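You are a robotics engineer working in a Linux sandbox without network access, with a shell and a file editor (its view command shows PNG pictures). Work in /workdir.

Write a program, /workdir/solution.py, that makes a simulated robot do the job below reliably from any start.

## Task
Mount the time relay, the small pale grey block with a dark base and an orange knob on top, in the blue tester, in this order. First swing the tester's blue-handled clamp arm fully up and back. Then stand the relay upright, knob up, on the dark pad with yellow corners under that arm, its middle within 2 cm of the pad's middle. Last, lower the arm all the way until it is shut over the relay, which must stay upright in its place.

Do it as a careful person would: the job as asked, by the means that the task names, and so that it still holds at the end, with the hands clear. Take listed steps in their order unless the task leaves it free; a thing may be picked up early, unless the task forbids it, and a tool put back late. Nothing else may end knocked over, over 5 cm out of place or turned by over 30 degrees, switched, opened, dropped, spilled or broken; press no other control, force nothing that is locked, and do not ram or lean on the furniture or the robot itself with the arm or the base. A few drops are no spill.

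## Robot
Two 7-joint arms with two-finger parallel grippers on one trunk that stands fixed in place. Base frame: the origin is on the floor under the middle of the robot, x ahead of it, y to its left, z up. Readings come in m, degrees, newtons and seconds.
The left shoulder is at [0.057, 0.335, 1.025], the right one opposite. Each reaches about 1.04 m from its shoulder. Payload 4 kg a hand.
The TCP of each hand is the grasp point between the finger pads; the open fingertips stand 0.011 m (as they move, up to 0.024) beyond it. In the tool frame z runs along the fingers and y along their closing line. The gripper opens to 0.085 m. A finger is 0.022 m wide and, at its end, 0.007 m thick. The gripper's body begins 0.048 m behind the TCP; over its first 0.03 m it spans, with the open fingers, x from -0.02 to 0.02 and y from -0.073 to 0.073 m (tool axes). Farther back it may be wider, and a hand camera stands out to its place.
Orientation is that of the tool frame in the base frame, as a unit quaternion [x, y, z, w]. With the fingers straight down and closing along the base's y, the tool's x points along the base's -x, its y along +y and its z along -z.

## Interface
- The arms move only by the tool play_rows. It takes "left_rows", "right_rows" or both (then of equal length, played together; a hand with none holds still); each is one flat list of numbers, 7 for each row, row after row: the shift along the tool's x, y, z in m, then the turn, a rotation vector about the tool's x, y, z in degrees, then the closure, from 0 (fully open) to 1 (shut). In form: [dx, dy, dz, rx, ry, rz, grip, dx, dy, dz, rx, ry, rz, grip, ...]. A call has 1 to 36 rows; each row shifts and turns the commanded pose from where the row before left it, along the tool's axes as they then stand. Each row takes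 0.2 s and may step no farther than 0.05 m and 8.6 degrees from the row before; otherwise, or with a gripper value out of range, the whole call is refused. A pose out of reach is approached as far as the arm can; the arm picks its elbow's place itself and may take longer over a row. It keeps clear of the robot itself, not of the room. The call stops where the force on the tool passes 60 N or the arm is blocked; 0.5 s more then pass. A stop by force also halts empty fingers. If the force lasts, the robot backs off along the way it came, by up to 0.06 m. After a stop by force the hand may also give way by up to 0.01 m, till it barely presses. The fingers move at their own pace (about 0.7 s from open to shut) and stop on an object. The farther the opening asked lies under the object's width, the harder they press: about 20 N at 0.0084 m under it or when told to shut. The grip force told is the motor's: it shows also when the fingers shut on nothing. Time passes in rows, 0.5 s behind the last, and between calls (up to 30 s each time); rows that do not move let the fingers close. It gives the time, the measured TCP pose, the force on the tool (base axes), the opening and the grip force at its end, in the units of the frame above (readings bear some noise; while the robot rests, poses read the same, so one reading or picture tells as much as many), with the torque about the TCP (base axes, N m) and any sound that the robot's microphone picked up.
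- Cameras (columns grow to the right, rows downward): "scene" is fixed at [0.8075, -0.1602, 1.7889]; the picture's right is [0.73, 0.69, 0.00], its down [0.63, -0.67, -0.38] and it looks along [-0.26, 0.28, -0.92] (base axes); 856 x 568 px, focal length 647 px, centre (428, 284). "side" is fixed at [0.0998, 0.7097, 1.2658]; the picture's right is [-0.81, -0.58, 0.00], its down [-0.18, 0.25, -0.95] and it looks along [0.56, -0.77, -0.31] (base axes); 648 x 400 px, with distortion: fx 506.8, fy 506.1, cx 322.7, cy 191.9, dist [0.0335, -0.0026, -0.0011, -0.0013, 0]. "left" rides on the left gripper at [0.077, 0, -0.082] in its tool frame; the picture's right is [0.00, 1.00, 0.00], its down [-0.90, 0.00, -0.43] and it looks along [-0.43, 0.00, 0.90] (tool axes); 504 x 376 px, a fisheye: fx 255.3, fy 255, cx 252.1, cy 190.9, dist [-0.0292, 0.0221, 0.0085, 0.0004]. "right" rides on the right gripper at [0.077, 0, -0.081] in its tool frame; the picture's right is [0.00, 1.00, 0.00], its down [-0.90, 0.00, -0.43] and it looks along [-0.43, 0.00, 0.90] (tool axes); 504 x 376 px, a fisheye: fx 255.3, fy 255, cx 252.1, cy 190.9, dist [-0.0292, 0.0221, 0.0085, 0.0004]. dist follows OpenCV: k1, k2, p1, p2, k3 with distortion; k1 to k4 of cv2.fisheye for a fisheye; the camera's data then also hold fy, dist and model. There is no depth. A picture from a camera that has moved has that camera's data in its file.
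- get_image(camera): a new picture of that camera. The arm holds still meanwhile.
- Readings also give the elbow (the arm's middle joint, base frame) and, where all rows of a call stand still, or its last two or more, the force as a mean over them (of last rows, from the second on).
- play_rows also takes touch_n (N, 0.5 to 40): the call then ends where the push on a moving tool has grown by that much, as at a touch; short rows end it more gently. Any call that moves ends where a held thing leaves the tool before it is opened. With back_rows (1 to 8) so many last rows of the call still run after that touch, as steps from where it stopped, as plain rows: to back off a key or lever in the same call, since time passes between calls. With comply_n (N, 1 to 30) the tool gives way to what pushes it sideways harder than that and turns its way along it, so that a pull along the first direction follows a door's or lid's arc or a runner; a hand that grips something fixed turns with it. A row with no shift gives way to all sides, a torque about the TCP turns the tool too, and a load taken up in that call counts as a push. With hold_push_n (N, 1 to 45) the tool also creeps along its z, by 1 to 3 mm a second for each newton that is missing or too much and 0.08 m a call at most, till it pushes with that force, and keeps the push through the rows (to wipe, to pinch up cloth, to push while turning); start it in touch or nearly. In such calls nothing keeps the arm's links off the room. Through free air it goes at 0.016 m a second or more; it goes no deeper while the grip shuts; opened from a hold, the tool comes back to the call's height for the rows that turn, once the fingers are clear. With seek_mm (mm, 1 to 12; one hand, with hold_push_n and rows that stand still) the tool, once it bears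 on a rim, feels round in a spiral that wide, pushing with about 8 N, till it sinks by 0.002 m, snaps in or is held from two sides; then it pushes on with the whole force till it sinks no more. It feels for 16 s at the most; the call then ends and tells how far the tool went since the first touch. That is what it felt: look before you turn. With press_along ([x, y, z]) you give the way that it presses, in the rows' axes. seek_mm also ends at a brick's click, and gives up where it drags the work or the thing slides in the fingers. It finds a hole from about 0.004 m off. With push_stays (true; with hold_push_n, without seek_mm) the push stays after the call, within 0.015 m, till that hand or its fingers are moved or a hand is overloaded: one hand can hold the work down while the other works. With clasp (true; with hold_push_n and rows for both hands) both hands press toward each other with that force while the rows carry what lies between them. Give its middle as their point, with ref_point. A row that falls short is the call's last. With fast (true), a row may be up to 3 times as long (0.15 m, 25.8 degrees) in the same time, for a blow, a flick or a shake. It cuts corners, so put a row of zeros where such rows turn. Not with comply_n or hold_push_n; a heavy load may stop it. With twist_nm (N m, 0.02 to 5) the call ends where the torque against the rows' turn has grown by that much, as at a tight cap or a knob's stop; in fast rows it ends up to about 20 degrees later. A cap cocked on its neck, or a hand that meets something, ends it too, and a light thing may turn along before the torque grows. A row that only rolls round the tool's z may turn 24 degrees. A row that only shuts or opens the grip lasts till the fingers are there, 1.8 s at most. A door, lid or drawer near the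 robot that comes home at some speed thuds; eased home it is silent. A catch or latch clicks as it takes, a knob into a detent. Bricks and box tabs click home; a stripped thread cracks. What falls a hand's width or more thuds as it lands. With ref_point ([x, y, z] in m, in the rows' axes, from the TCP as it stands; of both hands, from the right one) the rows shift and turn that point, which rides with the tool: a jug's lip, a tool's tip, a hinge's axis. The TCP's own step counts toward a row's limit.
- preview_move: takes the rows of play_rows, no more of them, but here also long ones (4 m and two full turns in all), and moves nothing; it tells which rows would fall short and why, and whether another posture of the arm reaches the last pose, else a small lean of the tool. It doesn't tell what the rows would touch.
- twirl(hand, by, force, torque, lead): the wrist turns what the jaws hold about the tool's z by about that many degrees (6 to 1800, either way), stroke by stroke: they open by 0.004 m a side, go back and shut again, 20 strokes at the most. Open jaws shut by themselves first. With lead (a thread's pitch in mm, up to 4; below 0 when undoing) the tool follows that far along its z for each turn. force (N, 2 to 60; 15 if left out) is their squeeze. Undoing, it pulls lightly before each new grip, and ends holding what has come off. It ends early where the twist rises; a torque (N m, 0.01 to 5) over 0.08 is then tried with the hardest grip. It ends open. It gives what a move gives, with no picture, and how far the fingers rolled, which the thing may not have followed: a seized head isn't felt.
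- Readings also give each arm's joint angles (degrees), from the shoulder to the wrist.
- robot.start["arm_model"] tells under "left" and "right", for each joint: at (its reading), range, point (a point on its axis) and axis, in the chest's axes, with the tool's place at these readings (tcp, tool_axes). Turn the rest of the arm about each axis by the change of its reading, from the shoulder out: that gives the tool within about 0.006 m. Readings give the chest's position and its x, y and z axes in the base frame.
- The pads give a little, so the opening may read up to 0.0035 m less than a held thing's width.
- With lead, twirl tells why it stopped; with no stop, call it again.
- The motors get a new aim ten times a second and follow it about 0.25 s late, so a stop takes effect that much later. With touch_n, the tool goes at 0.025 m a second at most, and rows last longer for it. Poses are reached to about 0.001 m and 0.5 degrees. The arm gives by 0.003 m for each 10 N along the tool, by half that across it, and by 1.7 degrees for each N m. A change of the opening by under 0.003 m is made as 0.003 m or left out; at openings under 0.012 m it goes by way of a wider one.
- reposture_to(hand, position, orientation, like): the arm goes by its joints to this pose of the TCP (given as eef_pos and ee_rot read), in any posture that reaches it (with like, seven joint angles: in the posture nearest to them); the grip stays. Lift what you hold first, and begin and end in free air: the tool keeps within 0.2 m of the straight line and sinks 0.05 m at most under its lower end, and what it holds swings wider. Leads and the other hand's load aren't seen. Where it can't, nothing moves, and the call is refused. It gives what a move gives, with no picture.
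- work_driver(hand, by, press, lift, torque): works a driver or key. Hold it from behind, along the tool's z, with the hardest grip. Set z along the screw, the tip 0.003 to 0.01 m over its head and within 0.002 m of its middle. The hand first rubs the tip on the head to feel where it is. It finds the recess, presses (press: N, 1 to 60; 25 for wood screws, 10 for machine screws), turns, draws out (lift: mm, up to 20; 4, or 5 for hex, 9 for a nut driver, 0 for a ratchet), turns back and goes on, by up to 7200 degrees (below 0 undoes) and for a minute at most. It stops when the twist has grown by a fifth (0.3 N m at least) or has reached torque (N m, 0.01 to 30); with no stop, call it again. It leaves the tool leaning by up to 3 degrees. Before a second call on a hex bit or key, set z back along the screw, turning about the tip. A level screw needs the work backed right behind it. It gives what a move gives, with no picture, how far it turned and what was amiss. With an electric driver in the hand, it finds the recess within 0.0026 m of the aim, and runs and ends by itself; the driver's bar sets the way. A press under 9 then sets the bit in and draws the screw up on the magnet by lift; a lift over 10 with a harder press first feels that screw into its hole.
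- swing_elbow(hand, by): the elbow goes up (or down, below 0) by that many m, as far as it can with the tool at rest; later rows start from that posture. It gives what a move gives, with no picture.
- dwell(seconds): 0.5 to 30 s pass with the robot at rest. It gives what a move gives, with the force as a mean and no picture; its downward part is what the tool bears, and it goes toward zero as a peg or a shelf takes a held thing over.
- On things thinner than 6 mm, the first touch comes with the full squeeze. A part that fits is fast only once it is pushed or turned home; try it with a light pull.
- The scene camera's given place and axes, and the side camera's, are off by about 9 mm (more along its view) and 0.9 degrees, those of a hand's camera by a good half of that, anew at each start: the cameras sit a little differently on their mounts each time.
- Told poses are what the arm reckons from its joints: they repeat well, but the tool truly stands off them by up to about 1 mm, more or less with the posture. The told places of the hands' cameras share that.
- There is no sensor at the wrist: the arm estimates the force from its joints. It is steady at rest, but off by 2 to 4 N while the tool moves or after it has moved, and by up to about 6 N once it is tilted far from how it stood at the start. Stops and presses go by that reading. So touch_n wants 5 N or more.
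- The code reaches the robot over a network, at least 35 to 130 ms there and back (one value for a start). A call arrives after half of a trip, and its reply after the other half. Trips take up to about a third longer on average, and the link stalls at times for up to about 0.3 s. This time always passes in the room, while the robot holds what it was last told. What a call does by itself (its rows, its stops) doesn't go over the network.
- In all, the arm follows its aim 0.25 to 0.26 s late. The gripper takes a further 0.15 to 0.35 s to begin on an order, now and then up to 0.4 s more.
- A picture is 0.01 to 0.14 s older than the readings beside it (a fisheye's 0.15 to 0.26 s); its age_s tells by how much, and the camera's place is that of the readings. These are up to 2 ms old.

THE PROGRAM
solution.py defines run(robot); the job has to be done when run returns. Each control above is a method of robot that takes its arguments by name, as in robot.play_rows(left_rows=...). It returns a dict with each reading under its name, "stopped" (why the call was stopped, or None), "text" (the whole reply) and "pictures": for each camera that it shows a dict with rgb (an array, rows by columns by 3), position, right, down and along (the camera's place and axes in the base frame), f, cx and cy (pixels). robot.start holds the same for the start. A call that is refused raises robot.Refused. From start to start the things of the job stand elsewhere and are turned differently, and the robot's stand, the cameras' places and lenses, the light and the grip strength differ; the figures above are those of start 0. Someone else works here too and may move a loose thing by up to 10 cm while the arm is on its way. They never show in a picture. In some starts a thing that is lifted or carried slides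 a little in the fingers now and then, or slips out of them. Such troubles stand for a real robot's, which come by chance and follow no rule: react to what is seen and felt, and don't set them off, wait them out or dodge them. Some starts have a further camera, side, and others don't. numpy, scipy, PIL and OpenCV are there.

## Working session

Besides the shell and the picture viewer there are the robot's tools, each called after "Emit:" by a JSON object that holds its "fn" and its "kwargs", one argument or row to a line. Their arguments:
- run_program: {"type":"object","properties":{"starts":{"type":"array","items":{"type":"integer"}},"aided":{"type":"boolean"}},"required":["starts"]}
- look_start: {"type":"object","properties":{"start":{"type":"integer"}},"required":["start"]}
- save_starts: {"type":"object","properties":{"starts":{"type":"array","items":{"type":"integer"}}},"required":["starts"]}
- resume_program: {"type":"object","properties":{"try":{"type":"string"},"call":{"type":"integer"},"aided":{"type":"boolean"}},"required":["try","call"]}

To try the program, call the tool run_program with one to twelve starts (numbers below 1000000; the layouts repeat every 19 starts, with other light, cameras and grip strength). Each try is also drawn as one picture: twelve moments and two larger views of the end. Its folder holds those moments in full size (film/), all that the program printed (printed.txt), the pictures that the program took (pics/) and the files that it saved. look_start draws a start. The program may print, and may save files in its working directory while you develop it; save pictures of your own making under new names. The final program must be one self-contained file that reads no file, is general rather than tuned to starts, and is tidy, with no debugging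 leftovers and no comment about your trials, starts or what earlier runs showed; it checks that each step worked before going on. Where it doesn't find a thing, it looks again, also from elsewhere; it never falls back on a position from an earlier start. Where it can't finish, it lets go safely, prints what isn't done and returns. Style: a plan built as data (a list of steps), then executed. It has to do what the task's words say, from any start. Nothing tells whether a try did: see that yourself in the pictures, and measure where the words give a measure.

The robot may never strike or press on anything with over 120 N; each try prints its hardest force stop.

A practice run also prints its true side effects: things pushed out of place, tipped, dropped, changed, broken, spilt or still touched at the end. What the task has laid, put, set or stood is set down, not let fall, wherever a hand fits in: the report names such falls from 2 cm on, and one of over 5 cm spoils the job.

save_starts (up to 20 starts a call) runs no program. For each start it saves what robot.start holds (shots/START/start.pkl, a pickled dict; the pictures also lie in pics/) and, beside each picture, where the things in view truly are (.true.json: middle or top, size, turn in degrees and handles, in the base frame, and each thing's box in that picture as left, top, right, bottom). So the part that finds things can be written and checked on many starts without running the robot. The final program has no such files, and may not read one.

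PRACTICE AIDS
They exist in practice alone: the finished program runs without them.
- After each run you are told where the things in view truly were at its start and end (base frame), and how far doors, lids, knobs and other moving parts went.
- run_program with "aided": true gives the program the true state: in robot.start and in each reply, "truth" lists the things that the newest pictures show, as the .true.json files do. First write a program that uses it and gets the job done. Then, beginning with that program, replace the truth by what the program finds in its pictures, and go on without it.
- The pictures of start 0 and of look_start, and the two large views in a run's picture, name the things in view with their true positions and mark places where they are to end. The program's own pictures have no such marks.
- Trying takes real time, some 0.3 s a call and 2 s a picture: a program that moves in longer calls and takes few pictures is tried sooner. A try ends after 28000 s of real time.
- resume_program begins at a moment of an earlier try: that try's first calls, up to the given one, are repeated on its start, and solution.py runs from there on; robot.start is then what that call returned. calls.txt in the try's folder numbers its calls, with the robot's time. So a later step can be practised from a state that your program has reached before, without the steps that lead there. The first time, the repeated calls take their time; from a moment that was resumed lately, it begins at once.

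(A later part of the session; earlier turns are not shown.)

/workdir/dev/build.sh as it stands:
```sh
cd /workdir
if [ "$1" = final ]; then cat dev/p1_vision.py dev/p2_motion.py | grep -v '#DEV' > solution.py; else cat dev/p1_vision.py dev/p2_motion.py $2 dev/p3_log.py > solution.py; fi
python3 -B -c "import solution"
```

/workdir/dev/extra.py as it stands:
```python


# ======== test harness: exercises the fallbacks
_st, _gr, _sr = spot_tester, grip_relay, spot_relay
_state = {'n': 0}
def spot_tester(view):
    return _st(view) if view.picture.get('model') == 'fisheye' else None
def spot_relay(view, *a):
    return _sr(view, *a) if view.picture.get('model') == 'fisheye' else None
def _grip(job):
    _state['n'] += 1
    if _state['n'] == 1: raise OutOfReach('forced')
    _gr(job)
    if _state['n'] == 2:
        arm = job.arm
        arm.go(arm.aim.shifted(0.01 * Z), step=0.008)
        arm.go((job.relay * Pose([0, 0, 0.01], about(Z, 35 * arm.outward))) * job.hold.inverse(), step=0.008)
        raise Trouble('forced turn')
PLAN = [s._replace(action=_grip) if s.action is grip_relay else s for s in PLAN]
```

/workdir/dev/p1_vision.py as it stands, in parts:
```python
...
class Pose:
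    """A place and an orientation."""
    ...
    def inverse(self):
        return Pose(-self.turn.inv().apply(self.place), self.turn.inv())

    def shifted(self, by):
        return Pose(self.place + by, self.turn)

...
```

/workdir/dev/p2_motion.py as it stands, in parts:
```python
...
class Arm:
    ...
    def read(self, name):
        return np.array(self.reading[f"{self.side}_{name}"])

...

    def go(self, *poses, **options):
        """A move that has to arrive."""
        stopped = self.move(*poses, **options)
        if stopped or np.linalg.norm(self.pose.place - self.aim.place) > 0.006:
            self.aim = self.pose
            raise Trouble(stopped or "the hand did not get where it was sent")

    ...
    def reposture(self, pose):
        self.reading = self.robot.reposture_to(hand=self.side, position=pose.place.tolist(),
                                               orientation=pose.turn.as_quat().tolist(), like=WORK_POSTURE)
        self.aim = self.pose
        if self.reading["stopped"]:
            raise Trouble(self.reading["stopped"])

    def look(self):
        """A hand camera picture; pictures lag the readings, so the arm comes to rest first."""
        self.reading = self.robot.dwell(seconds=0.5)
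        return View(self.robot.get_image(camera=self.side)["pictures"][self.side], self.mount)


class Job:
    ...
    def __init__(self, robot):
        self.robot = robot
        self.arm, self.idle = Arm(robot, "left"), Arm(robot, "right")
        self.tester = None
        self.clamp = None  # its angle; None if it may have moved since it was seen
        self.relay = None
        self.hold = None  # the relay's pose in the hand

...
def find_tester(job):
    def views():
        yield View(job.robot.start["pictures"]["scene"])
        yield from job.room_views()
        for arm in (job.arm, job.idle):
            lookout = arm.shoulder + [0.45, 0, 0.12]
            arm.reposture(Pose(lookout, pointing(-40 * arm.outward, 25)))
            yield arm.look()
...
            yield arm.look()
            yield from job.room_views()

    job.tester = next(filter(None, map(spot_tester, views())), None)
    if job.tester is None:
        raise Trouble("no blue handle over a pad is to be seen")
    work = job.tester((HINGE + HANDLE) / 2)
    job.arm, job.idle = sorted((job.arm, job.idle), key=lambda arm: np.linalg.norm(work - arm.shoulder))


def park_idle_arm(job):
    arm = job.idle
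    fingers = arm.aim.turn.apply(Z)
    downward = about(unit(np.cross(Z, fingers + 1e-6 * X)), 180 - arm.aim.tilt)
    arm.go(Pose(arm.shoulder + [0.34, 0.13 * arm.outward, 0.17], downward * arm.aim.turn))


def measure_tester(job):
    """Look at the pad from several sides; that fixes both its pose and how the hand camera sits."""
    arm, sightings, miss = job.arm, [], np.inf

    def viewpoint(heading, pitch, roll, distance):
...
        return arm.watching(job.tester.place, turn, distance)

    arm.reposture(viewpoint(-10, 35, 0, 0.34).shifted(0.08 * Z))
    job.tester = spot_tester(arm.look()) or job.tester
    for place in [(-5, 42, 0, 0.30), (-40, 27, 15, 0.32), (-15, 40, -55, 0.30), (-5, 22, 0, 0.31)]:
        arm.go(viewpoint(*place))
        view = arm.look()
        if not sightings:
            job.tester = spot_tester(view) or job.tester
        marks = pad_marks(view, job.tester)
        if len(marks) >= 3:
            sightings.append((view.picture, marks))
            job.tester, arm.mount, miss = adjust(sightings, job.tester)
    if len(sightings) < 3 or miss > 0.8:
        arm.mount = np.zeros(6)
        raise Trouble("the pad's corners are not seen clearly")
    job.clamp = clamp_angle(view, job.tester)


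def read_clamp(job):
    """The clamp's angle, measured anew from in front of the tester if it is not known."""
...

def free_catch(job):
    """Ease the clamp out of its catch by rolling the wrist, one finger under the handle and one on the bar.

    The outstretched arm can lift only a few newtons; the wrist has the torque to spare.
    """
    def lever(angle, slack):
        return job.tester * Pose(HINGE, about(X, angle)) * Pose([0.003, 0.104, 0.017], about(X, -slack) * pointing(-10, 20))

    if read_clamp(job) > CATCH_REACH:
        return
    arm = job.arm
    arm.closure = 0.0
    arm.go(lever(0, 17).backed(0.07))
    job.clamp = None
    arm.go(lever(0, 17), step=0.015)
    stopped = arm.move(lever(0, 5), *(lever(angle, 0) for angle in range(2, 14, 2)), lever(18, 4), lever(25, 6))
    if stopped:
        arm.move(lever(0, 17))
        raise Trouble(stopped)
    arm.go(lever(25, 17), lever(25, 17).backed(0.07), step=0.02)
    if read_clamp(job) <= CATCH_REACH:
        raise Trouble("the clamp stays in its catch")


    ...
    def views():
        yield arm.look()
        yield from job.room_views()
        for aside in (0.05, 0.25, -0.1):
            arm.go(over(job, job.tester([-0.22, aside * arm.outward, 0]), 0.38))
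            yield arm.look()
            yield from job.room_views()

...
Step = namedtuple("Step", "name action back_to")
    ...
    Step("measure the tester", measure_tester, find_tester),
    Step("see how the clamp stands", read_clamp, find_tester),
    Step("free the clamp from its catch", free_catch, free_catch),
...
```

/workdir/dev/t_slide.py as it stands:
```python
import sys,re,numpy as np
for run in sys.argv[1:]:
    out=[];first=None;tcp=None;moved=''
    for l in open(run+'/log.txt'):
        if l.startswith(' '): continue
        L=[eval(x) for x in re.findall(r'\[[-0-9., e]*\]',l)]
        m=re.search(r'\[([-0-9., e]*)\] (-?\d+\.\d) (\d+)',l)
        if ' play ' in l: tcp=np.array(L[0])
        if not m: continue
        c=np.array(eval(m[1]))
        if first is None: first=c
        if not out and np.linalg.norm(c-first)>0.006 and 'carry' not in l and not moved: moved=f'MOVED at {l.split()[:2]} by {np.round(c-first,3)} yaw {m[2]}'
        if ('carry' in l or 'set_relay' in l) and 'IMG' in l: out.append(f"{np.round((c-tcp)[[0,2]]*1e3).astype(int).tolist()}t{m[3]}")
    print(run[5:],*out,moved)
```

```bash
cd /workdir; for s in 9 13 10; do grep -A6 -E "^5[0-9] measure_tester IMG" runs/013_start$s/log.txt | grep "spot_tester" | head -2; done; python3 - <<'EOF'
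def rep(a,b):
    global s
    assert s.count(a)==1,(s.count(a),a)
    s=s.replace(a,b)
s=open('dev/p2_motion.py').read()
rep('''        self.tester = None
''','''        self.tester = None
        self.certain = False  # whether the tester, which is screwed down, has been confirmed from close by
''')
rep('''    job.tester = next(filter(None, map(spot_tester, views())), None)
''','''    if job.certain:
        return
    job.tester = next(filter(None, map(spot_tester, views())), None)
''')
rep('''    arm.go(Pose(arm.shoulder + [0.34, 0.13 * arm.outward, 0.17], downward * arm.aim.turn))
''','''    arm.go(Pose(arm.shoulder + [0.34, 0.13 * arm.outward, 0.17], downward * arm.aim.turn), within=0.08)
''')
rep('''    def go(self, *poses, **options):''','''    def go(self, *poses, within=0.006, **options):''')
rep("self.aim.place) > 0.006:","self.aim.place) > within:")
rep('''    arm.reposture(viewpoint(-10, 35, 0, 0.34).shifted(0.08 * Z))
    job.tester = spot_tester(arm.look()) or job.tester
''','''    def home_in(view):
        seen = None if job.certain else spot_tester(view)
        if seen and np.linalg.norm(seen.place - job.tester.place) < 0.15 and abs((job.tester.inverse() * seen).yaw) < 20:
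            job.tester = seen

    arm.reposture(viewpoint(-10, 35, 0, 0.34).shifted(0.08 * Z))
    home_in(arm.look())
''')
rep('''            job.tester = spot_tester(view) or job.tester
''','''            home_in(view)
''')
rep('''def free_catch(job):''','''def confirm_tester(job):
    read_clamp(job)
    job.certain = True


def free_catch(job):''')
rep('''Step("see how the clamp stands", read_clamp, find_tester)''','''Step("see the blue handle over the pad", confirm_tester, find_tester)''')
open('dev/p2_motion.py','w').write(s)
EOF
bash dev/build.sh dev dev/extra.py
python3 - <<'EOF'
import re,glob,numpy as np
R=[]
for f in sorted(glob.glob('/workdir/runs/01[012]_*/log.txt')):
    L=open(f).read().splitlines()
    sp=[l for l in L if '> spot_tester' in l][:3]; adj=[l for l in L if '> adjust' in l]; pm=[l.count(',')+1 for l in L if '> pad_marks' in l]
    P=np.array(eval(re.findall(r'\[[^]]*\]',adj[-1])[0])); T=np.array([round(P[0]/.05)*.05,round((P[1]+.01)/.05)*.05-.01,.802])
    ca=[float(l.split()[-1]) for l in L if '> clamp_angle' in l]
    R.append([*[float(l.split()[-1]) if 'None' not in l else 0 for l in sp],min(pm),*(P-T)*1e3,float(adj[-1].split()[-1]),ca[0],ca[-2],ca[-1]])
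R=np.array(R);np.set_printoptions(suppress=True,precision=2,linewidth=150);print('spot x3, marks, dxyz, miss, clamp 0/80/0');print(R.min(0));print(R.mean(0));print(R.max(0))
EOF
```

```text
    > spot_tester P[0.8459, -0.0455, 0.9189] yaw -90.0 tilt 0.0 0.4812711775302887
    > spot_tester None
    > spot_tester None
    > spot_tester P[0.8097, -0.0844, 0.9012] yaw -93.0 tilt 0.0 0.43214431405067444
    > spot_tester P[0.7501, -0.042, 0.9208] yaw -90.0 tilt 0.0 0.49355852603912354
    > spot_tester None
spot x3, marks, dxyz, miss, clamp 0/80/0
[ 0.54  0.75  0.84  3.   -1.1  -2.5  -1.    0.14  0.25 79.88 -0.75]
[ 0.72  0.8   0.87  3.81  0.29 -0.39  0.23  0.22  0.57 80.31  0.17]
[ 0.89  0.88  0.9   4.    2.5   1.1   1.5   0.33  1.25 80.75  0.5 ]
```

Emit:
{"fn": "run_program", "kwargs": {
  "starts": [9,13,10],
  "aided": true
}}

```text
start 9: the program ran to its end; ended at 222 s after 149 calls; force stops 0; side effects: none; picture: runs/014_start9/film.png
truly, at the start (base frame, m): timer tester clamp middle [0.938, 0.003, 0.876], turned to -0.0 degrees (shut 0.0, open 80.0); grey time relay middle [0.784, 0.184, 0.82], turned -95.0 degrees; timer tester pad top [0.9, -0.01, 0.802], turned -90.0 degrees
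truly, at the end (base frame, m): timer tester clamp middle [0.938, 0.003, 0.877], turned to 0.0 degrees (shut 0.0, open 80.0); grey time relay middle [0.9, -0.009, 0.832], turned -90.0 degrees; timer tester pad top [0.9, -0.01, 0.802], turned -90.0 degrees; grey time relay delay dial middle [0.885, -0.009, 0.873], turned to 0.0 degrees (shut 0.0, open 150.0); regulator tester clamp middle [0.969, 0.315, 0.995], turned to 80.0 degrees (shut 0.0, open 80.0); yellow cam switch knob middle [0.721, -0.331, 0.856], turned to 0.0 degrees (shut 0.0, open 150.0); yellow cam switch middle [0.739, -0.33, 0.817], turned -86.0 degrees; red voltage regulator knob middle [0.68, 0.37, 0.889], turned to 0.0 degrees (shut 0.0, open 270.0); black cam switch knob middle [0.721, -0.47, 0.856], turned to 0.0 degrees (shut 0.0, open 150.0)
truly, parts that move: timer tester clamp turns from 0 (shut) to 80 (open) degrees: -0 at the start, -0 to 80 on the way, 0 at the end; red voltage regulator knob turns from 0 (shut) to 270 (open) degrees: 0 at the start, 0 to 0 on the way, 0 at the end; grey resistance box ones dial turns from 0 (shut) to 270 (open) degrees: 0 at the start, 0 to 0 on the way, 0 at the end; grey time relay delay dial turns from 0 (shut) to 150 (open) degrees: 0 at the start, 0 to 0 on the way, 0 at the end; grey resistance box tens dial turns from 0 (shut) to 270 (open) degrees: 210 at the start, 210 to 210 on the way, 210 at the end; regulator tester clamp turns from 0 (shut) to 80 (open) degrees: 80 at the start, 80 to 80 on the way, 80 at the end; yellow cam switch knob turns from 0 (shut) to 150 (open) degrees: 0 at the start, 0 to 0 on the way, 0 at the end; timer tester start button slides from 0 (shut) to 3 (open) mm: -0 at the start, -0 to -0 on the way, -0 at the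 end
Could not grip the relay: forced
Could not grip the relay: the hand did not get where it was sent
Could not grip the relay: the right hand cannot get round it
The relay stands on the pad and the clamp is shut.

start 13: the program ran to its end; ended at 168 s after 123 calls; force stops 0; side effects: none; picture: runs/014_start13/film.png
truly, at the start (base frame, m): timer tester clamp middle [0.888, -0.047, 0.876], turned to -0.0 degrees (shut 0.0, open 80.0); grey time relay middle [0.597, -0.103, 0.82], turned -95.0 degrees; timer tester pad top [0.85, -0.06, 0.802], turned -90.0 degrees; grey time relay delay dial middle [0.582, -0.101, 0.861], turned to 0.0 degrees (shut 0.0, open 150.0); red voltage regulator knob middle [0.63, 0.32, 0.889], turned to 0.0 degrees (shut 0.0, open 270.0); yellow cam switch knob middle [0.628, -0.309, 0.856], turned to 0.0 degrees (shut 0.0, open 150.0)
truly, at the end (base frame, m): timer tester clamp middle [0.888, -0.047, 0.877], turned to 0.0 degrees (shut 0.0, open 80.0); grey time relay middle [0.853, -0.061, 0.832], turned -90.0 degrees; timer tester pad top [0.85, -0.06, 0.802], turned -90.0 degrees; grey time relay delay dial middle [0.838, -0.061, 0.873], turned to 0.0 degrees (shut 0.0, open 150.0); yellow cam switch knob middle [0.628, -0.309, 0.856], turned to 0.0 degrees (shut 0.0, open 150.0); yellow cam switch middle [0.646, -0.308, 0.817], turned -86.0 degrees; regulator tester clamp middle [0.919, 0.265, 0.995], turned to 80.0 degrees (shut 0.0, open 80.0); black cam switch knob middle [0.628, -0.447, 0.856], turned to 0.0 degrees (shut 0.0, open 150.0); red voltage regulator knob middle [0.63, 0.32, 0.889], turned to 0.0 degrees (shut 0.0, open 270.0)
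truly, parts that move: timer tester clamp turns from 0 (shut) to 80 (open) degrees: -0 at the start, -0 to 80 on the way, 0 at the end; grey time relay delay dial turns from 0 (shut) to 150 (open) degrees: 0 at the start, 0 to 0 on the way, 0 at the end; red voltage regulator knob turns from 0 (shut) to 270 (open) degrees: 0 at the start, 0 to 0 on the way, 0 at the end; yellow cam switch knob turns from 0 (shut) to 150 (open) degrees: 0 at the start, 0 to 0 on the way, 0 at the end; grey resistance box ones dial turns from 0 (shut) to 270 (open) degrees: 0 at the start, 0 to 0 on the way, 0 at the end; grey resistance box tens dial turns from 0 (shut) to 270 (open) degrees: 210 at the start, 210 to 210 on the way, 210 at the end; grey resistance box hundreds dial turns from 0 (shut) to 270 (open) degrees: 120 at the start, 120 to 120 on the way, 120 at the end; regulator tester clamp turns from 0 (shut) to 80 (open) degrees: 80 at the start, 80 to 80 on the way, 80 at the end
Could not grip the relay: forced
Could not grip the relay: the relay is no longer where it was
The relay stands on the pad and the clamp is shut.

start 10: the program ran to its end; ended at 181 s after 132 calls; force stops 0; side effects: none; picture: runs/014_start10/film.png
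truly, at the start (base frame, m): timer tester clamp middle [0.838, 0.003, 0.876], turned to -0.0 degrees (shut 0.0, open 80.0); grey time relay middle [0.585, 0.049, 0.82], turned -95.0 degrees; timer tester pad top [0.8, -0.01, 0.802], turned -90.0 degrees; yellow cam switch knob middle [0.578, -0.23, 0.856], turned to 0.0 degrees (shut 0.0, open 150.0); black cam switch knob middle [0.578, -0.368, 0.856], turned to 0.0 degrees (shut 0.0, open 150.0); yellow cam switch middle [0.596, -0.229, 0.817], turned -86.0 degrees; grey time relay delay dial middle [0.57, 0.051, 0.861], turned to 0.0 degrees (shut 0.0, open 150.0); black cam switch middle [0.596, -0.369, 0.817], turned -93.0 degrees; red voltage regulator knob middle [0.58, 0.37, 0.889], turned to 0.0 degrees (shut 0.0, open 270.0)
truly, at the end (base frame, m): timer tester clamp middle [0.838, 0.003, 0.877], turned to 0.1 degrees (shut 0.0, open 80.0); grey time relay middle [0.801, -0.011, 0.832], turned -90.0 degrees; timer tester pad top [0.8, -0.01, 0.802], turned -90.0 degrees; grey time relay delay dial middle [0.786, -0.011, 0.873], turned to 0.0 degrees (shut 0.0, open 150.0); yellow cam switch knob middle [0.578, -0.23, 0.856], turned to 0.0 degrees (shut 0.0, open 150.0); yellow cam switch middle [0.596, -0.229, 0.817], turned -86.0 degrees; red voltage regulator knob middle [0.58, 0.37, 0.889], turned to 0.0 degrees (shut 0.0, open 270.0); regulator tester clamp middle [0.869, 0.315, 0.995], turned to 80.0 degrees (shut 0.0, open 80.0); grey resistance box ones dial middle [0.576, 0.57, 0.856], turned to 0.0 degrees (shut 0.0, open 270.0); grey resistance box tens dial middle [0.579, 0.623, 0.856], turned to 210.0 degrees (shut 0.0, open 270.0); red voltage regulator middle [0.592, 0.371, 0.834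], turned -86.0 degrees; black cam switch knob middle [0.578, -0.368, 0.856], turned to 0.0 degrees (shut 0.0, open 150.0); grey resistance box hundreds dial middle [0.582, 0.677, 0.856], turned to 120.0 degrees (shut 0.0, open 270.0)
truly, parts that move: timer tester clamp turns from 0 (shut) to 80 (open) degrees: -0 at the start, -0 to 80 on the way, 0.1 at the end; yellow cam switch knob turns from 0 (shut) to 150 (open) degrees: 0 at the start, 0 to 0 on the way, 0 at the end; black cam switch knob turns from 0 (shut) to 150 (open) degrees: 0 at the start, 0 to 0 on the way, 0 at the end; grey time relay delay dial turns from 0 (shut) to 150 (open) degrees: 0 at the start, 0 to 0 on the way, 0 at the end; red voltage regulator knob turns from 0 (shut) to 270 (open) degrees: 0 at the start, 0 to 0 on the way, 0 at the end; grey resistance box ones dial turns from 0 (shut) to 270 (open) degrees: 0 at the start, 0 to 0 on the way, 0 at the end; regulator tester clamp turns from 0 (shut) to 80 (open) degrees: 80 at the start, 80 to 80 on the way, 80 at the end; grey resistance box tens dial turns from 0 (shut) to 270 (open) degrees: 210 at the start, 210 to 210 on the way, 210 at the end
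Could not grip the relay: forced
Could not grip the relay: forced turn
The relay stands on the pad and the clamp is shut.
```

```bash
cd /workdir && bash dev/build.sh final && wc solution.py && cat solution.py | head -520
```

```text
  772  3698 32619 solution.py
"""Mount the time relay in the blue tester: open the clamp, stand the relay on the pad, shut the clamp.

Lengths are in metres, angles in degrees.
Tester frame: origin in the middle of the pad, x along the hinge toward the console, y toward the handle.
Relay frame: origin in the middle of its underside, x toward its low terminal ledge.
"""
from collections import namedtuple
from functools import cached_property
from itertools import product

import cv2
import numpy as np
from scipy.ndimage import map_coordinates
from scipy.optimize import least_squares
from scipy.spatial.transform import Rotation

X, Y, Z = np.eye(3)

# The tester's shape; the handle is given from the hinge, with the clamp shut.
PAD_HALF = np.array([0.055, 0.040, 0.0])
PAD_MARKS = np.array([[x, y, 0.0] for x in (-0.0502, 0.0502) for y in (-0.0339, 0.0339)])
PAD_OVER_BENCH = 0.012
HINGE = np.array([0.038, -0.065, 0.070])
HANDLE = np.array([0.0, 0.137, 0.037])
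HANDLE_AXIS = np.array([0.0, 0.949, 0.316])
HANDLE_WIDTH = 0.018
CLAMP_OPEN = 80.0
CATCH_REACH = 12.0  # under this angle the catch draws the clamp shut

# The relay's shape.
RELAY_WIDTH = 0.056
FACE_X, FACE_Y, FACE_Z = (-0.0415, 0.0145), 0.027, 0.060
LEDGE_X, LEDGE_Y, LEDGE_Z = (0.0145, 0.0415), 0.0275, 0.029
TERMINALS = np.array([[0.031, y, 0.030] for y in (-0.018, -0.006, 0.006, 0.018)])
TERMINAL_RADIUS = 0.0039
KNOB = np.array([-0.015, 0.0, 0.071])


class Trouble(Exception):
    """A step did not work out."""


class OutOfReach(Trouble):
    """This arm cannot do the step; the other one may."""


# ---------------------------------------------------------------- geometry

class Pose:
    """A place and an orientation."""

    def __init__(self, place=(0, 0, 0), turn=None):
        self.place = np.array(place, float)
        self.turn = Rotation.identity() if turn is None else turn

    def __call__(self, points):
        return np.asarray(points) @ self.turn.as_matrix().T + self.place

    def __mul__(self, other):
        return Pose(self(other.place), self.turn * other.turn)

    def inverse(self):
        return Pose(-self.turn.inv().apply(self.place), self.turn.inv())

    def shifted(self, by):
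        return Pose(self.place + by, self.turn)

    def backed(self, by):
        return Pose(self(-by * Z), self.turn)

    @property
    def yaw(self):
        return bearing(self.turn.apply(X))

    @property
    def tilt(self):
        return np.degrees(np.arccos(np.clip(self.turn.apply(Z)[2], -1, 1)))


def about(axis, angle):
    return Rotation.from_rotvec(np.multiply.outer(angle, axis), degrees=True)


def turned(turns, points):
    """All the points under each of the turns."""
    return np.einsum("tij,pj->tpi", turns.as_matrix(), points)


def unit(vectors):
    return vectors / np.linalg.norm(vectors, axis=-1, keepdims=True)


def bearing(vector):
    return np.degrees(np.arctan2(vector[1], vector[0]))


def outline(xs, y, z, counts):
    """Points along a level rectangle's front, back and two sides, with their outward normals."""
    sides = [([xs[0], -y, z], [xs[0], y, z], -X), ([xs[1], -y, z], [xs[1], y, z], X),
             ([xs[0], -y, z], [xs[1], -y, z], -Y), ([xs[0], y, z], [xs[1], y, z], Y)]
    pairs = [(point, normal) for (a, b, normal), count in zip(sides, counts)
             for point in np.linspace(a, b, count + 2)[1:-1]]
    return np.array(pairs).transpose(1, 0, 2)


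# ---------------------------------------------------------------- seeing

class View:
    """A picture with its camera; `mount` corrects the camera's place (m) and axes (rad)."""

    def __init__(self, picture, mount=np.zeros(6)):
        axes = np.column_stack([picture[name] for name in ("right", "down", "along")])
        self.picture = picture
        self.origin = picture["position"] + axes @ mount[:3]
        self.axes = axes @ Rotation.from_rotvec(mount[3:]).as_matrix()
        self.centre = np.array([picture["cx"], picture["cy"]])
        self.focal = np.array([picture["f"], picture.get("fy", picture["f"])])

    def spread(self, angle):
        """How far from the picture's centre, in focal lengths, a ray at this angle (rad) lands."""
        if self.picture.get("model") == "fisheye":
            return angle * np.polyval([*self.picture["dist"][::-1], 1], angle ** 2)
        return np.tan(np.minimum(angle, 1.5))

    def project(self, points):
        local = (points - self.origin) @ self.axes
        aside = np.hypot(local[..., 0], local[..., 1]) + 1e-12
        scale = self.spread(np.arctan2(aside, local[..., 2])) / aside
        return self.centre + self.focal * local[..., :2] * scale[..., None]

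    def ray(self, pixel):
        offset = (pixel - self.centre) / self.focal + 1e-12
        angles = np.linspace(0, 1.5, 600)
        angle = np.interp(np.linalg.norm(offset), self.spread(angles), angles)
        return self.axes @ [*np.sin(angle) * unit(offset), np.cos(angle)]

    def at_height(self, pixel, height):
        ray = self.ray(pixel)
        return self.origin + np.multiply.outer((height - self.origin[2]) / min(ray[2], -1e-3), ray)

    def pixel_size(self, point):
        return np.linalg.norm(point - self.origin) / self.focal[0]

    def sample(self, layer, points):
        pixels = self.project(points)
        return map_coordinates(layer, [pixels[..., 1], pixels[..., 0]], order=1, mode="nearest")

    @cached_property
    def colours(self):
        return cv2.GaussianBlur(np.float32(self.picture["rgb"]), (0, 0), 0.7).transpose(2, 0, 1)

    @cached_property
    def bright(self):
        return self.colours.max(0)

    @cached_property
    def pale(self):
        return self.colours.min(0)

    @cached_property
    def grey(self):
        return (self.bright + self.pale) / 2

    @cached_property
    def blue(self):
        r, g, b = self.colours
        return np.float32((b - r > 0.5 * b) & (b - g > 0.38 * b) & (b > 40))

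    @cached_property
    def orange(self):
        r, g, b = self.colours
        hue = (g - b) / np.maximum(r - b, 1)
        return np.float32((r - b > 0.45 * r) & (hue > 0.17) & (hue < 0.62) & (r > 60))

    @cached_property
    def yellow(self):
        """How much yellower thin marks are than what surrounds them."""
        r, g, b = self.colours
        tint = np.maximum(np.minimum(r, g) - b - 0.7 * np.abs(r - g), -8)
        return cv2.morphologyEx(tint, cv2.MORPH_TOPHAT, np.ones((13, 13), np.uint8))


def blobs(mask, least_area):
    """The middle and the area of each patch of a mask."""
    joined = cv2.morphologyEx(np.uint8(mask), cv2.MORPH_CLOSE, np.ones((3, 3), np.uint8))
    _, _, stats, middles = cv2.connectedComponentsWithStats(joined)
    return [(middle, area) for middle, area in zip(middles[1:], stats[1:, cv2.CC_STAT_AREA]) if area >= least_area]


def contrast(light, dark):
    """How much lighter one level is than another (-1 to 1), whatever the exposure."""
    return np.tanh(np.log((light + 10) / (dark + 10)) / 0.45)


def spot_tester(view):
    """The tester's rough pose: a blue handle with a dark, yellow-cornered pad under it. None if not seen."""
    rim, outward = outline((-PAD_HALF[0], PAD_HALF[0]), PAD_HALF[1], 0, (5, 3, 6, 6))
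    probes = np.vstack([PAD_MARKS, rim + 0.004 * outward, rim - 0.004 * outward]) - HINGE - HANDLE
    turns = about(Z, np.arange(-180, 180, 1.5))
    spokes = turned(turns, probes)
    nudges = np.array(list(product((-0.004, 0, 0.004), (-0.004, 0, 0.004), [0])))
    best, best_score = None, 0.42
    for middle, area in blobs(view.blue, 40):
        # The handle's apparent size bounds how far away it is.
        distance = view.focal[0] * 0.031 / np.sqrt(area)
        if distance > 2.2:
            continue
        reach = 2 * int(np.ceil(0.002 * view.focal[0] / distance)) + 1
        marks = cv2.blur(cv2.dilate(view.yellow, np.ones((reach, reach), np.uint8)), (reach, reach))

        def rate(handles):
            points = handles[:, None, None] + spokes
            outside, inside = np.split(view.sample(view.bright, points[:, :, 4:]), 2, axis=-1)
            corners = np.tanh(np.maximum(view.sample(marks, points[:, :, :4]) - 8, 0) / 30).mean(-1)
            return np.sqrt(corners * np.maximum(contrast(outside, inside).mean(-1), 0))

        handles = view.origin + np.outer(distance * np.arange(0.6, 1.3, 0.01), view.ray(middle))
        handles = (handles[np.argsort(rate(handles).max(1))[-8:], None] + nudges).reshape(-1, 3)
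        scores = rate(handles)
        h, t = np.unravel_index(scores.argmax(), scores.shape)
        if scores[h, t] > best_score:
            best, best_score = Pose(handles[h], turns[t]) * Pose(-HINGE - HANDLE), scores[h, t]
    return best


def pad_marks(view, tester):
    """The pixels of those yellow corner marks that show whole, by their index in PAD_MARKS."""
    step, half = 0.0005, 19
    grid = np.mgrid[-160:161, -130:131, 0:1][..., 0].transpose(1, 2, 0) * step
    flat = np.maximum(view.sample(view.yellow, tester(grid)) - 12, 0)
    cells = np.int32(np.round(PAD_MARKS[:, :2] / step)) + [160, 130]
    smooth = cv2.GaussianBlur(flat, (0, 0), 6)
    shift = max(product(range(-32, 33, 2), repeat=2), key=lambda s: np.sqrt(smooth[tuple((cells + s).T)]).sum())
    found = {}
    for index, (row, column) in enumerate(cells + shift):
        window = np.s_[row - half:row + half + 1, column - half:column + half + 1]
        weight = flat[window]
        lit = grid[window][weight > max(0.25 * weight.max(), 2)]
        if len(lit) and np.all(np.ptp(lit, axis=0)[:2] > [0.007, 0.010]):
            found[index] = view.project(tester(np.tensordot(weight, grid[window], 2) / weight.sum()))
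    return found


def adjust(sightings, tester):
    """The tester's pose and the hand camera's mount that agree with marks seen from several sides."""
    def pose(values):
        return Pose(values[:3], about(Z, np.degrees(values[3])))

    def misses(values):
        pixels = [View(picture, values[4:]).project(pose(values)(PAD_MARKS[list(marks)])) - list(marks.values())
                  for picture, marks in sightings]
        return np.concatenate([np.vstack(pixels).ravel() / 0.5, values[4:7] / 0.004, values[7:] / 0.008])

    fit = least_squares(misses, [*tester.place, np.radians(tester.yaw), *np.zeros(6)], loss="soft_l1", x_scale=0.01)
    return pose(fit.x), fit.x[4:], 0.5 * np.mean(np.abs(fit.fun[:-6]))


def clamp_angle(view, tester):
    """How far the clamp stands open, from where its blue handle shows. None if it does not show."""
    angles = np.arange(-6, CLAMP_OPEN + 6.1, 0.25)
    along = HANDLE + np.outer(np.linspace(-0.022, 0.022, 7), HANDLE_AXIS)
    spine = tester(HINGE + turned(about(X, angles), along))
    across = unit(np.cross(spine[:, -1:] - spine[:, :1], spine - view.origin))

    def cover(offsets):
        return np.mean([view.sample(view.blue, spine + sign * offset * HANDLE_WIDTH * across)
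                        for offset in offsets for sign in (-1, 1)], axis=(0, 2))

    scores = cover((0.1, 0.2, 0.3, 0.4, 0.47)) - 0.5 * cover((0.53, 0.6, 0.7, 0.8))
    return angles[scores > scores.max() - 0.01].mean() if scores.max() > 0.45 else None


FACE_RIM = outline(FACE_X, FACE_Y, FACE_Z, (9, 9, 9, 9))
LEDGE_RIM = outline(LEDGE_X, LEDGE_Y, LEDGE_Z, (0, 7, 4, 4))
TERMINAL_RIMS = np.array([(terminal + TERMINAL_RADIUS * normal, normal) for terminal in TERMINALS
                          for normal in about(Z, np.array([-60, -20, 20, 60])).apply(X)]).transpose(1, 0, 2)


def fit_relay(view, relay, axis):
    """Shift a guessed pose, and turn it about one of its axes, till the rims of the face and the terminals fit.

    Gives the pose and how well it fits (0 to 1).
    """
    rim, outward = np.concatenate([FACE_RIM, TERMINAL_RIMS], axis=1)
    on_face = np.arange(len(rim)) < FACE_RIM.shape[1]
    middle = rim[on_face].mean(0)
    face = relay * Pose(middle)
    levels = np.linspace(-1, 1, 5)
    shifts = np.array(list(product(levels, repeat=3))) @ [X, Y, 3 * unit(face.place - view.origin)]
    for scale in 0.003 * 0.72 ** np.arange(8):
        probe = max(scale, 0.0007, view.pixel_size(face.place))
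        places, turns = face.place + scale * shifts, face.turn * about(axis, np.degrees(scale / 0.015) * levels)
        steps = contrast(*(view.sample(view.pale, places[:, None, None] + turned(turns, rim + side * outward - middle))
                           for side in (-probe, probe)))
        # In shadow the face can be darker than what lies behind it.
        steps = np.where(on_face, np.maximum(steps, -0.6 * steps), steps)
        # Seen from the front, the face merges with the wall under it and hides the terminals.
        eye = turns.inv().apply(view.origin - face.place) + middle
        hidden_to = FACE_X[1] + (FACE_X[1] - eye[:, :1]) * (FACE_Z - LEDGE_Z) / (eye[:, 2:] - FACE_Z)
        shown = np.where(on_face, (outward[:, 0] >= 0) | (eye[:, 0].mean() > FACE_X[0]), rim[:, 0] - 2 * probe > hidden_to)
        scores = np.mean(steps * shown, axis=-1)
        p, t = np.unravel_index(scores.argmax(), scores.shape)
        face = Pose(places[p], turns[t])
    return face * Pose(-middle), scores[p, t]


def spot_relay(view, height, turn=Rotation.identity(), axis=Z, span=180):
    """The relay's pose, or None. Its underside is near `height`; it is within `span` of `turn`, about its `axis`."""
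    turns = turn * about(axis, np.arange(-span, span + 1, 5))
    (face, from_face), (ledge, from_ledge) = FACE_RIM, LEDGE_RIM
    screws = np.tile(TERMINALS, (2, 1))
    light = turned(turns, np.vstack([face - 0.003 * from_face, ledge + 0.003 * from_ledge, screws]) - KNOB)
    dark = turned(turns, np.vstack([face + 0.003 * from_face, ledge - 0.003 * from_ledge, screws + 0.007 * X]) - KNOB)
    nudges = np.array(list(product((-0.003, 0, 0.003), (-0.003, 0, 0.003), [0])))
    best, best_score = None, 0.42
    for middle, area in blobs(view.orange, 20):
        knobs = view.at_height(middle, height + KNOB[2] + np.linspace(-0.016, 0.016, 5))
        if not 0.013 < np.sqrt(area) * view.pixel_size(knobs[2]) < 0.032:
            continue
        knobs = (knobs[:, None] + nudges).reshape(-1, 1, 1, 3)
        scores = contrast(view.sample(view.grey, knobs + light), view.sample(view.grey, knobs + dark)).mean(-1)
        for sector in np.array_split(np.arange(len(turns)), 5):
            t = sector[scores[:, sector].max(0).argmax()]
            k = scores[:, t].argmax()
            if scores[k, t] > 0.42:
                relay, fit = fit_relay(view, Pose(knobs[k, 0, 0], turns[t]) * Pose(-KNOB), axis)
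                score = 0.7 * fit + 0.3 * scores[k, t]
                if score > best_score:
                    best, best_score = relay, score
    return best


# ---------------------------------------------------------------- moving

FULL_GAP = 0.085
WORK_POSTURE = [0, 45, -35, 90, -50, -35, 50]  # elbow up and out, hand camera on top


def pointing(heading, pitch):
    """The hand's orientation with its fingers along a heading, pitched down, and its camera on top."""
    return Rotation.from_euler("ZY", [heading, pitch], degrees=True) * Rotation.from_matrix(np.column_stack([Z, -Y, X]))


class Arm:
    """One arm, moved through poses given in the base frame."""

    def __init__(self, robot, side):
        self.robot, self.side, self.reading = robot, side, robot.start
        self.aim = self.pose
        self.closure = 0.0
        self.mount = np.zeros(6)
        model = robot.start["arm_model"][side]
        shoulder, elbow, wrist = np.array(model["point"])[[1, 3, 5]]
        self.shoulder = robot.start["chest position"] + shoulder @ np.array(robot.start["chest axes"])
        self.outward = np.sign(self.shoulder[1])
        self.span = np.linalg.norm(elbow - shoulder) + np.linalg.norm(wrist - elbow)
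        self.hand_length = np.linalg.norm(model["tcp"] - wrist)
        camera = robot.start["pictures"][side]
        self.lens = self.pose.inverse()(camera["position"])
        self.gaze = self.pose.turn.inv().apply(np.array(camera["along"]))

    def read(self, name):
        return np.array(self.reading[f"{self.side}_{name}"])

    @property
    def pose(self):
        return Pose(self.read("eef_pos"), Rotation.from_quat(self.read("ee_rot")))

    @property
    def squeezing(self):
        return self.read("finger_force") > 2

    def holds(self, width):
        return self.squeezing and abs(self.read("finger_gap") - width) < 0.005

    def reaches(self, pose):
        """Whether the arm is neither folded up nor stretched out at this pose."""
        return 0.35 < np.linalg.norm(pose.backed(self.hand_length).place - self.shoulder) / self.span < 0.96

    def watching(self, target, turn, distance):
        """The pose that has the target in the middle of the hand camera's picture."""
        return Pose(target - turn.apply(self.lens + distance * self.gaze), turn)

    def move(self, *poses, step=0.04, **options):
        """Go straight from pose to pose; gives why the arm was stopped, or None."""
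        rows = []
        for pose in poses:
            leg = self.aim.inverse() * pose
            spin = leg.turn.as_rotvec(degrees=True)
            count = int(np.ceil(max(np.linalg.norm(leg.place) / step, np.linalg.norm(spin) / 8, 1)))
            for done in range(count):
                shift = Rotation.from_rotvec(-spin * done / count, degrees=True).apply(leg.place / count)
                rows.append([*shift, *spin / count, self.closure])
            self.aim = pose
        for first in range(0, len(rows), 36):
            batch = np.ravel(rows[first:first + 36]).tolist()
            self.reading = self.robot.play_rows(**{f"{self.side}_rows": batch}, **options)
            if self.reading["stopped"]:
                self.aim = self.pose
                break
        return self.reading["stopped"]

    def go(self, *poses, within=0.006, **options):
        """A move that has to arrive."""
        stopped = self.move(*poses, **options)
        if stopped or np.linalg.norm(self.pose.place - self.aim.place) > within:
            self.aim = self.pose
            raise Trouble(stopped or "the hand did not get where it was sent")

    def jaws(self, gap):
        self.closure = 1 - gap / FULL_GAP
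        self.reading = self.robot.play_rows(**{f"{self.side}_rows": [0] * 6 + [float(self.closure)]})

    def reposture(self, pose):
        self.reading = self.robot.reposture_to(hand=self.side, position=pose.place.tolist(),
                                               orientation=pose.turn.as_quat().tolist(), like=WORK_POSTURE)
        self.aim = self.pose
        if self.reading["stopped"]:
            raise Trouble(self.reading["stopped"])

    def look(self):
        """A hand camera picture; pictures lag the readings, so the arm comes to rest first."""
        self.reading = self.robot.dwell(seconds=0.5)
        return View(self.robot.get_image(camera=self.side)["pictures"][self.side], self.mount)


class Job:
    """The robot, and what is known so far."""

    def __init__(self, robot):
        self.robot = robot
        self.arm, self.idle = Arm(robot, "left"), Arm(robot, "right")
        self.tester = None
        self.certain = False  # whether the tester, which is screwed down, has been confirmed from close by
        self.clamp = None  # its angle; None if it may have moved since it was seen
        self.relay = None
        self.hold = None  # the relay's pose in the hand

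    @property
    def bench(self):
        return self.tester.place[2] - PAD_OVER_BENCH

    def room_views(self):
        """New pictures from the fixed cameras, taken as they are needed."""
        for name in ("scene", "side"):
            if name in self.robot.start["pictures"]:
                yield View(self.robot.get_image(camera=name)["pictures"][name])


# ---------------------------------------------------------------- the tester

def find_tester(job):
    def views():
        yield View(job.robot.start["pictures"]["scene"])
        yield from job.room_views()
        for arm in (job.arm, job.idle):
            lookout = arm.shoulder + [0.45, 0, 0.12]
            arm.reposture(Pose(lookout, pointing(-40 * arm.outward, 25)))
            yield arm.look()
            arm.go(Pose(lookout + [0.1, -0.15 * arm.outward, 0], pointing(-20 * arm.outward, 35)))
            yield arm.look()
            yield from job.room_views()

    if job.certain:
        return
    job.tester = next(filter(None, map(spot_tester, views())), None)
    if job.tester is None:
        raise Trouble("no blue handle over a pad is to be seen")
    work = job.tester((HINGE + HANDLE) / 2)
    job.arm, job.idle = sorted((job.arm, job.idle), key=lambda arm: np.linalg.norm(work - arm.shoulder))


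def park_idle_arm(job):
    arm = job.idle
    fingers = arm.aim.turn.apply(Z)
    downward = about(unit(np.cross(Z, fingers + 1e-6 * X)), 180 - arm.aim.tilt)
    arm.go(Pose(arm.shoulder + [0.34, 0.13 * arm.outward, 0.17], downward * arm.aim.turn), within=0.08)


def measure_tester(job):
    """Look at the pad from several sides; that fixes both its pose and how the hand camera sits."""
    arm, sightings, miss = job.arm, [], np.inf

    def viewpoint(heading, pitch, roll, distance):
        turn = job.tester.turn * pointing(heading * arm.outward, pitch) * about(Z, roll * arm.outward)
        return arm.watching(job.tester.place, turn, distance)

    def home_in(view):
        seen = None if job.certain else spot_tester(view)
        if seen and np.linalg.norm(seen.place - job.tester.place) < 0.15 and abs((job.tester.inverse() * seen).yaw) < 20:
            job.tester = seen

    arm.reposture(viewpoint(-10, 35, 0, 0.34).shifted(0.08 * Z))
    home_in(arm.look())
    for place in [(-5, 42, 0, 0.30), (-40, 27, 15, 0.32), (-15, 40, -55, 0.30), (-5, 22, 0, 0.31)]:
        arm.go(viewpoint(*place))
        view = arm.look()
        if not sightings:
            home_in(view)
        marks = pad_marks(view, job.tester)
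        if len(marks) >= 3:
            sightings.append((view.picture, marks))
            job.tester, arm.mount, miss = adjust(sightings, job.tester)
    if len(sightings) < 3 or miss > 0.8:
        arm.mount = np.zeros(6)
        raise Trouble("the pad's corners are not seen clearly")
    job.clamp = clamp_angle(view, job.tester)


def read_clamp(job):
    """The clamp's angle, measured anew from in front of the tester if it is not known."""
    for heading, pitch in ((-10, 15), (-30, 22)):
        if job.clamp is None:
            turn = job.tester.turn * pointing(heading * job.arm.outward, pitch)
            job.arm.go(job.arm.watching(job.tester([HINGE[0], 0, 0.11]), turn, 0.25))
            job.clamp = clamp_angle(job.arm.look(), job.tester)
    if job.clamp is None:
        raise Trouble("the blue handle is not to be seen")
    return job.clamp
```

```bash
cd /workdir && ls runs | tail -12 && python3 dev/t_slide.py runs/014_* 2>&1 | tail -40
```

```text
012_start31
012_start33
012_start34
012_start35
012_start36
013_start1
013_start10
013_start13
013_start9
014_start10
014_start13
014_start9
014_start10 [17, -25]t0 [23, -25]t0 [21, -25]t0 [22, -25]t0 MOVED at ['83', '_grip'] by [0.   0.   0.01] yaw -95.0
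014_start13 [21, -23]t0 [20, -23]t0 [21, -23]t0 [21, -24]t0 MOVED at ['78', '_grip'] by [-0.01  -0.054  0.   ] yaw -93.0
014_start9 [22, -24]t0 [23, -23]t1 [23, -24]t1 [22, -23]t1 MOVED at ['78', '_grip'] by [0.   0.   0.01] yaw -95.0
```

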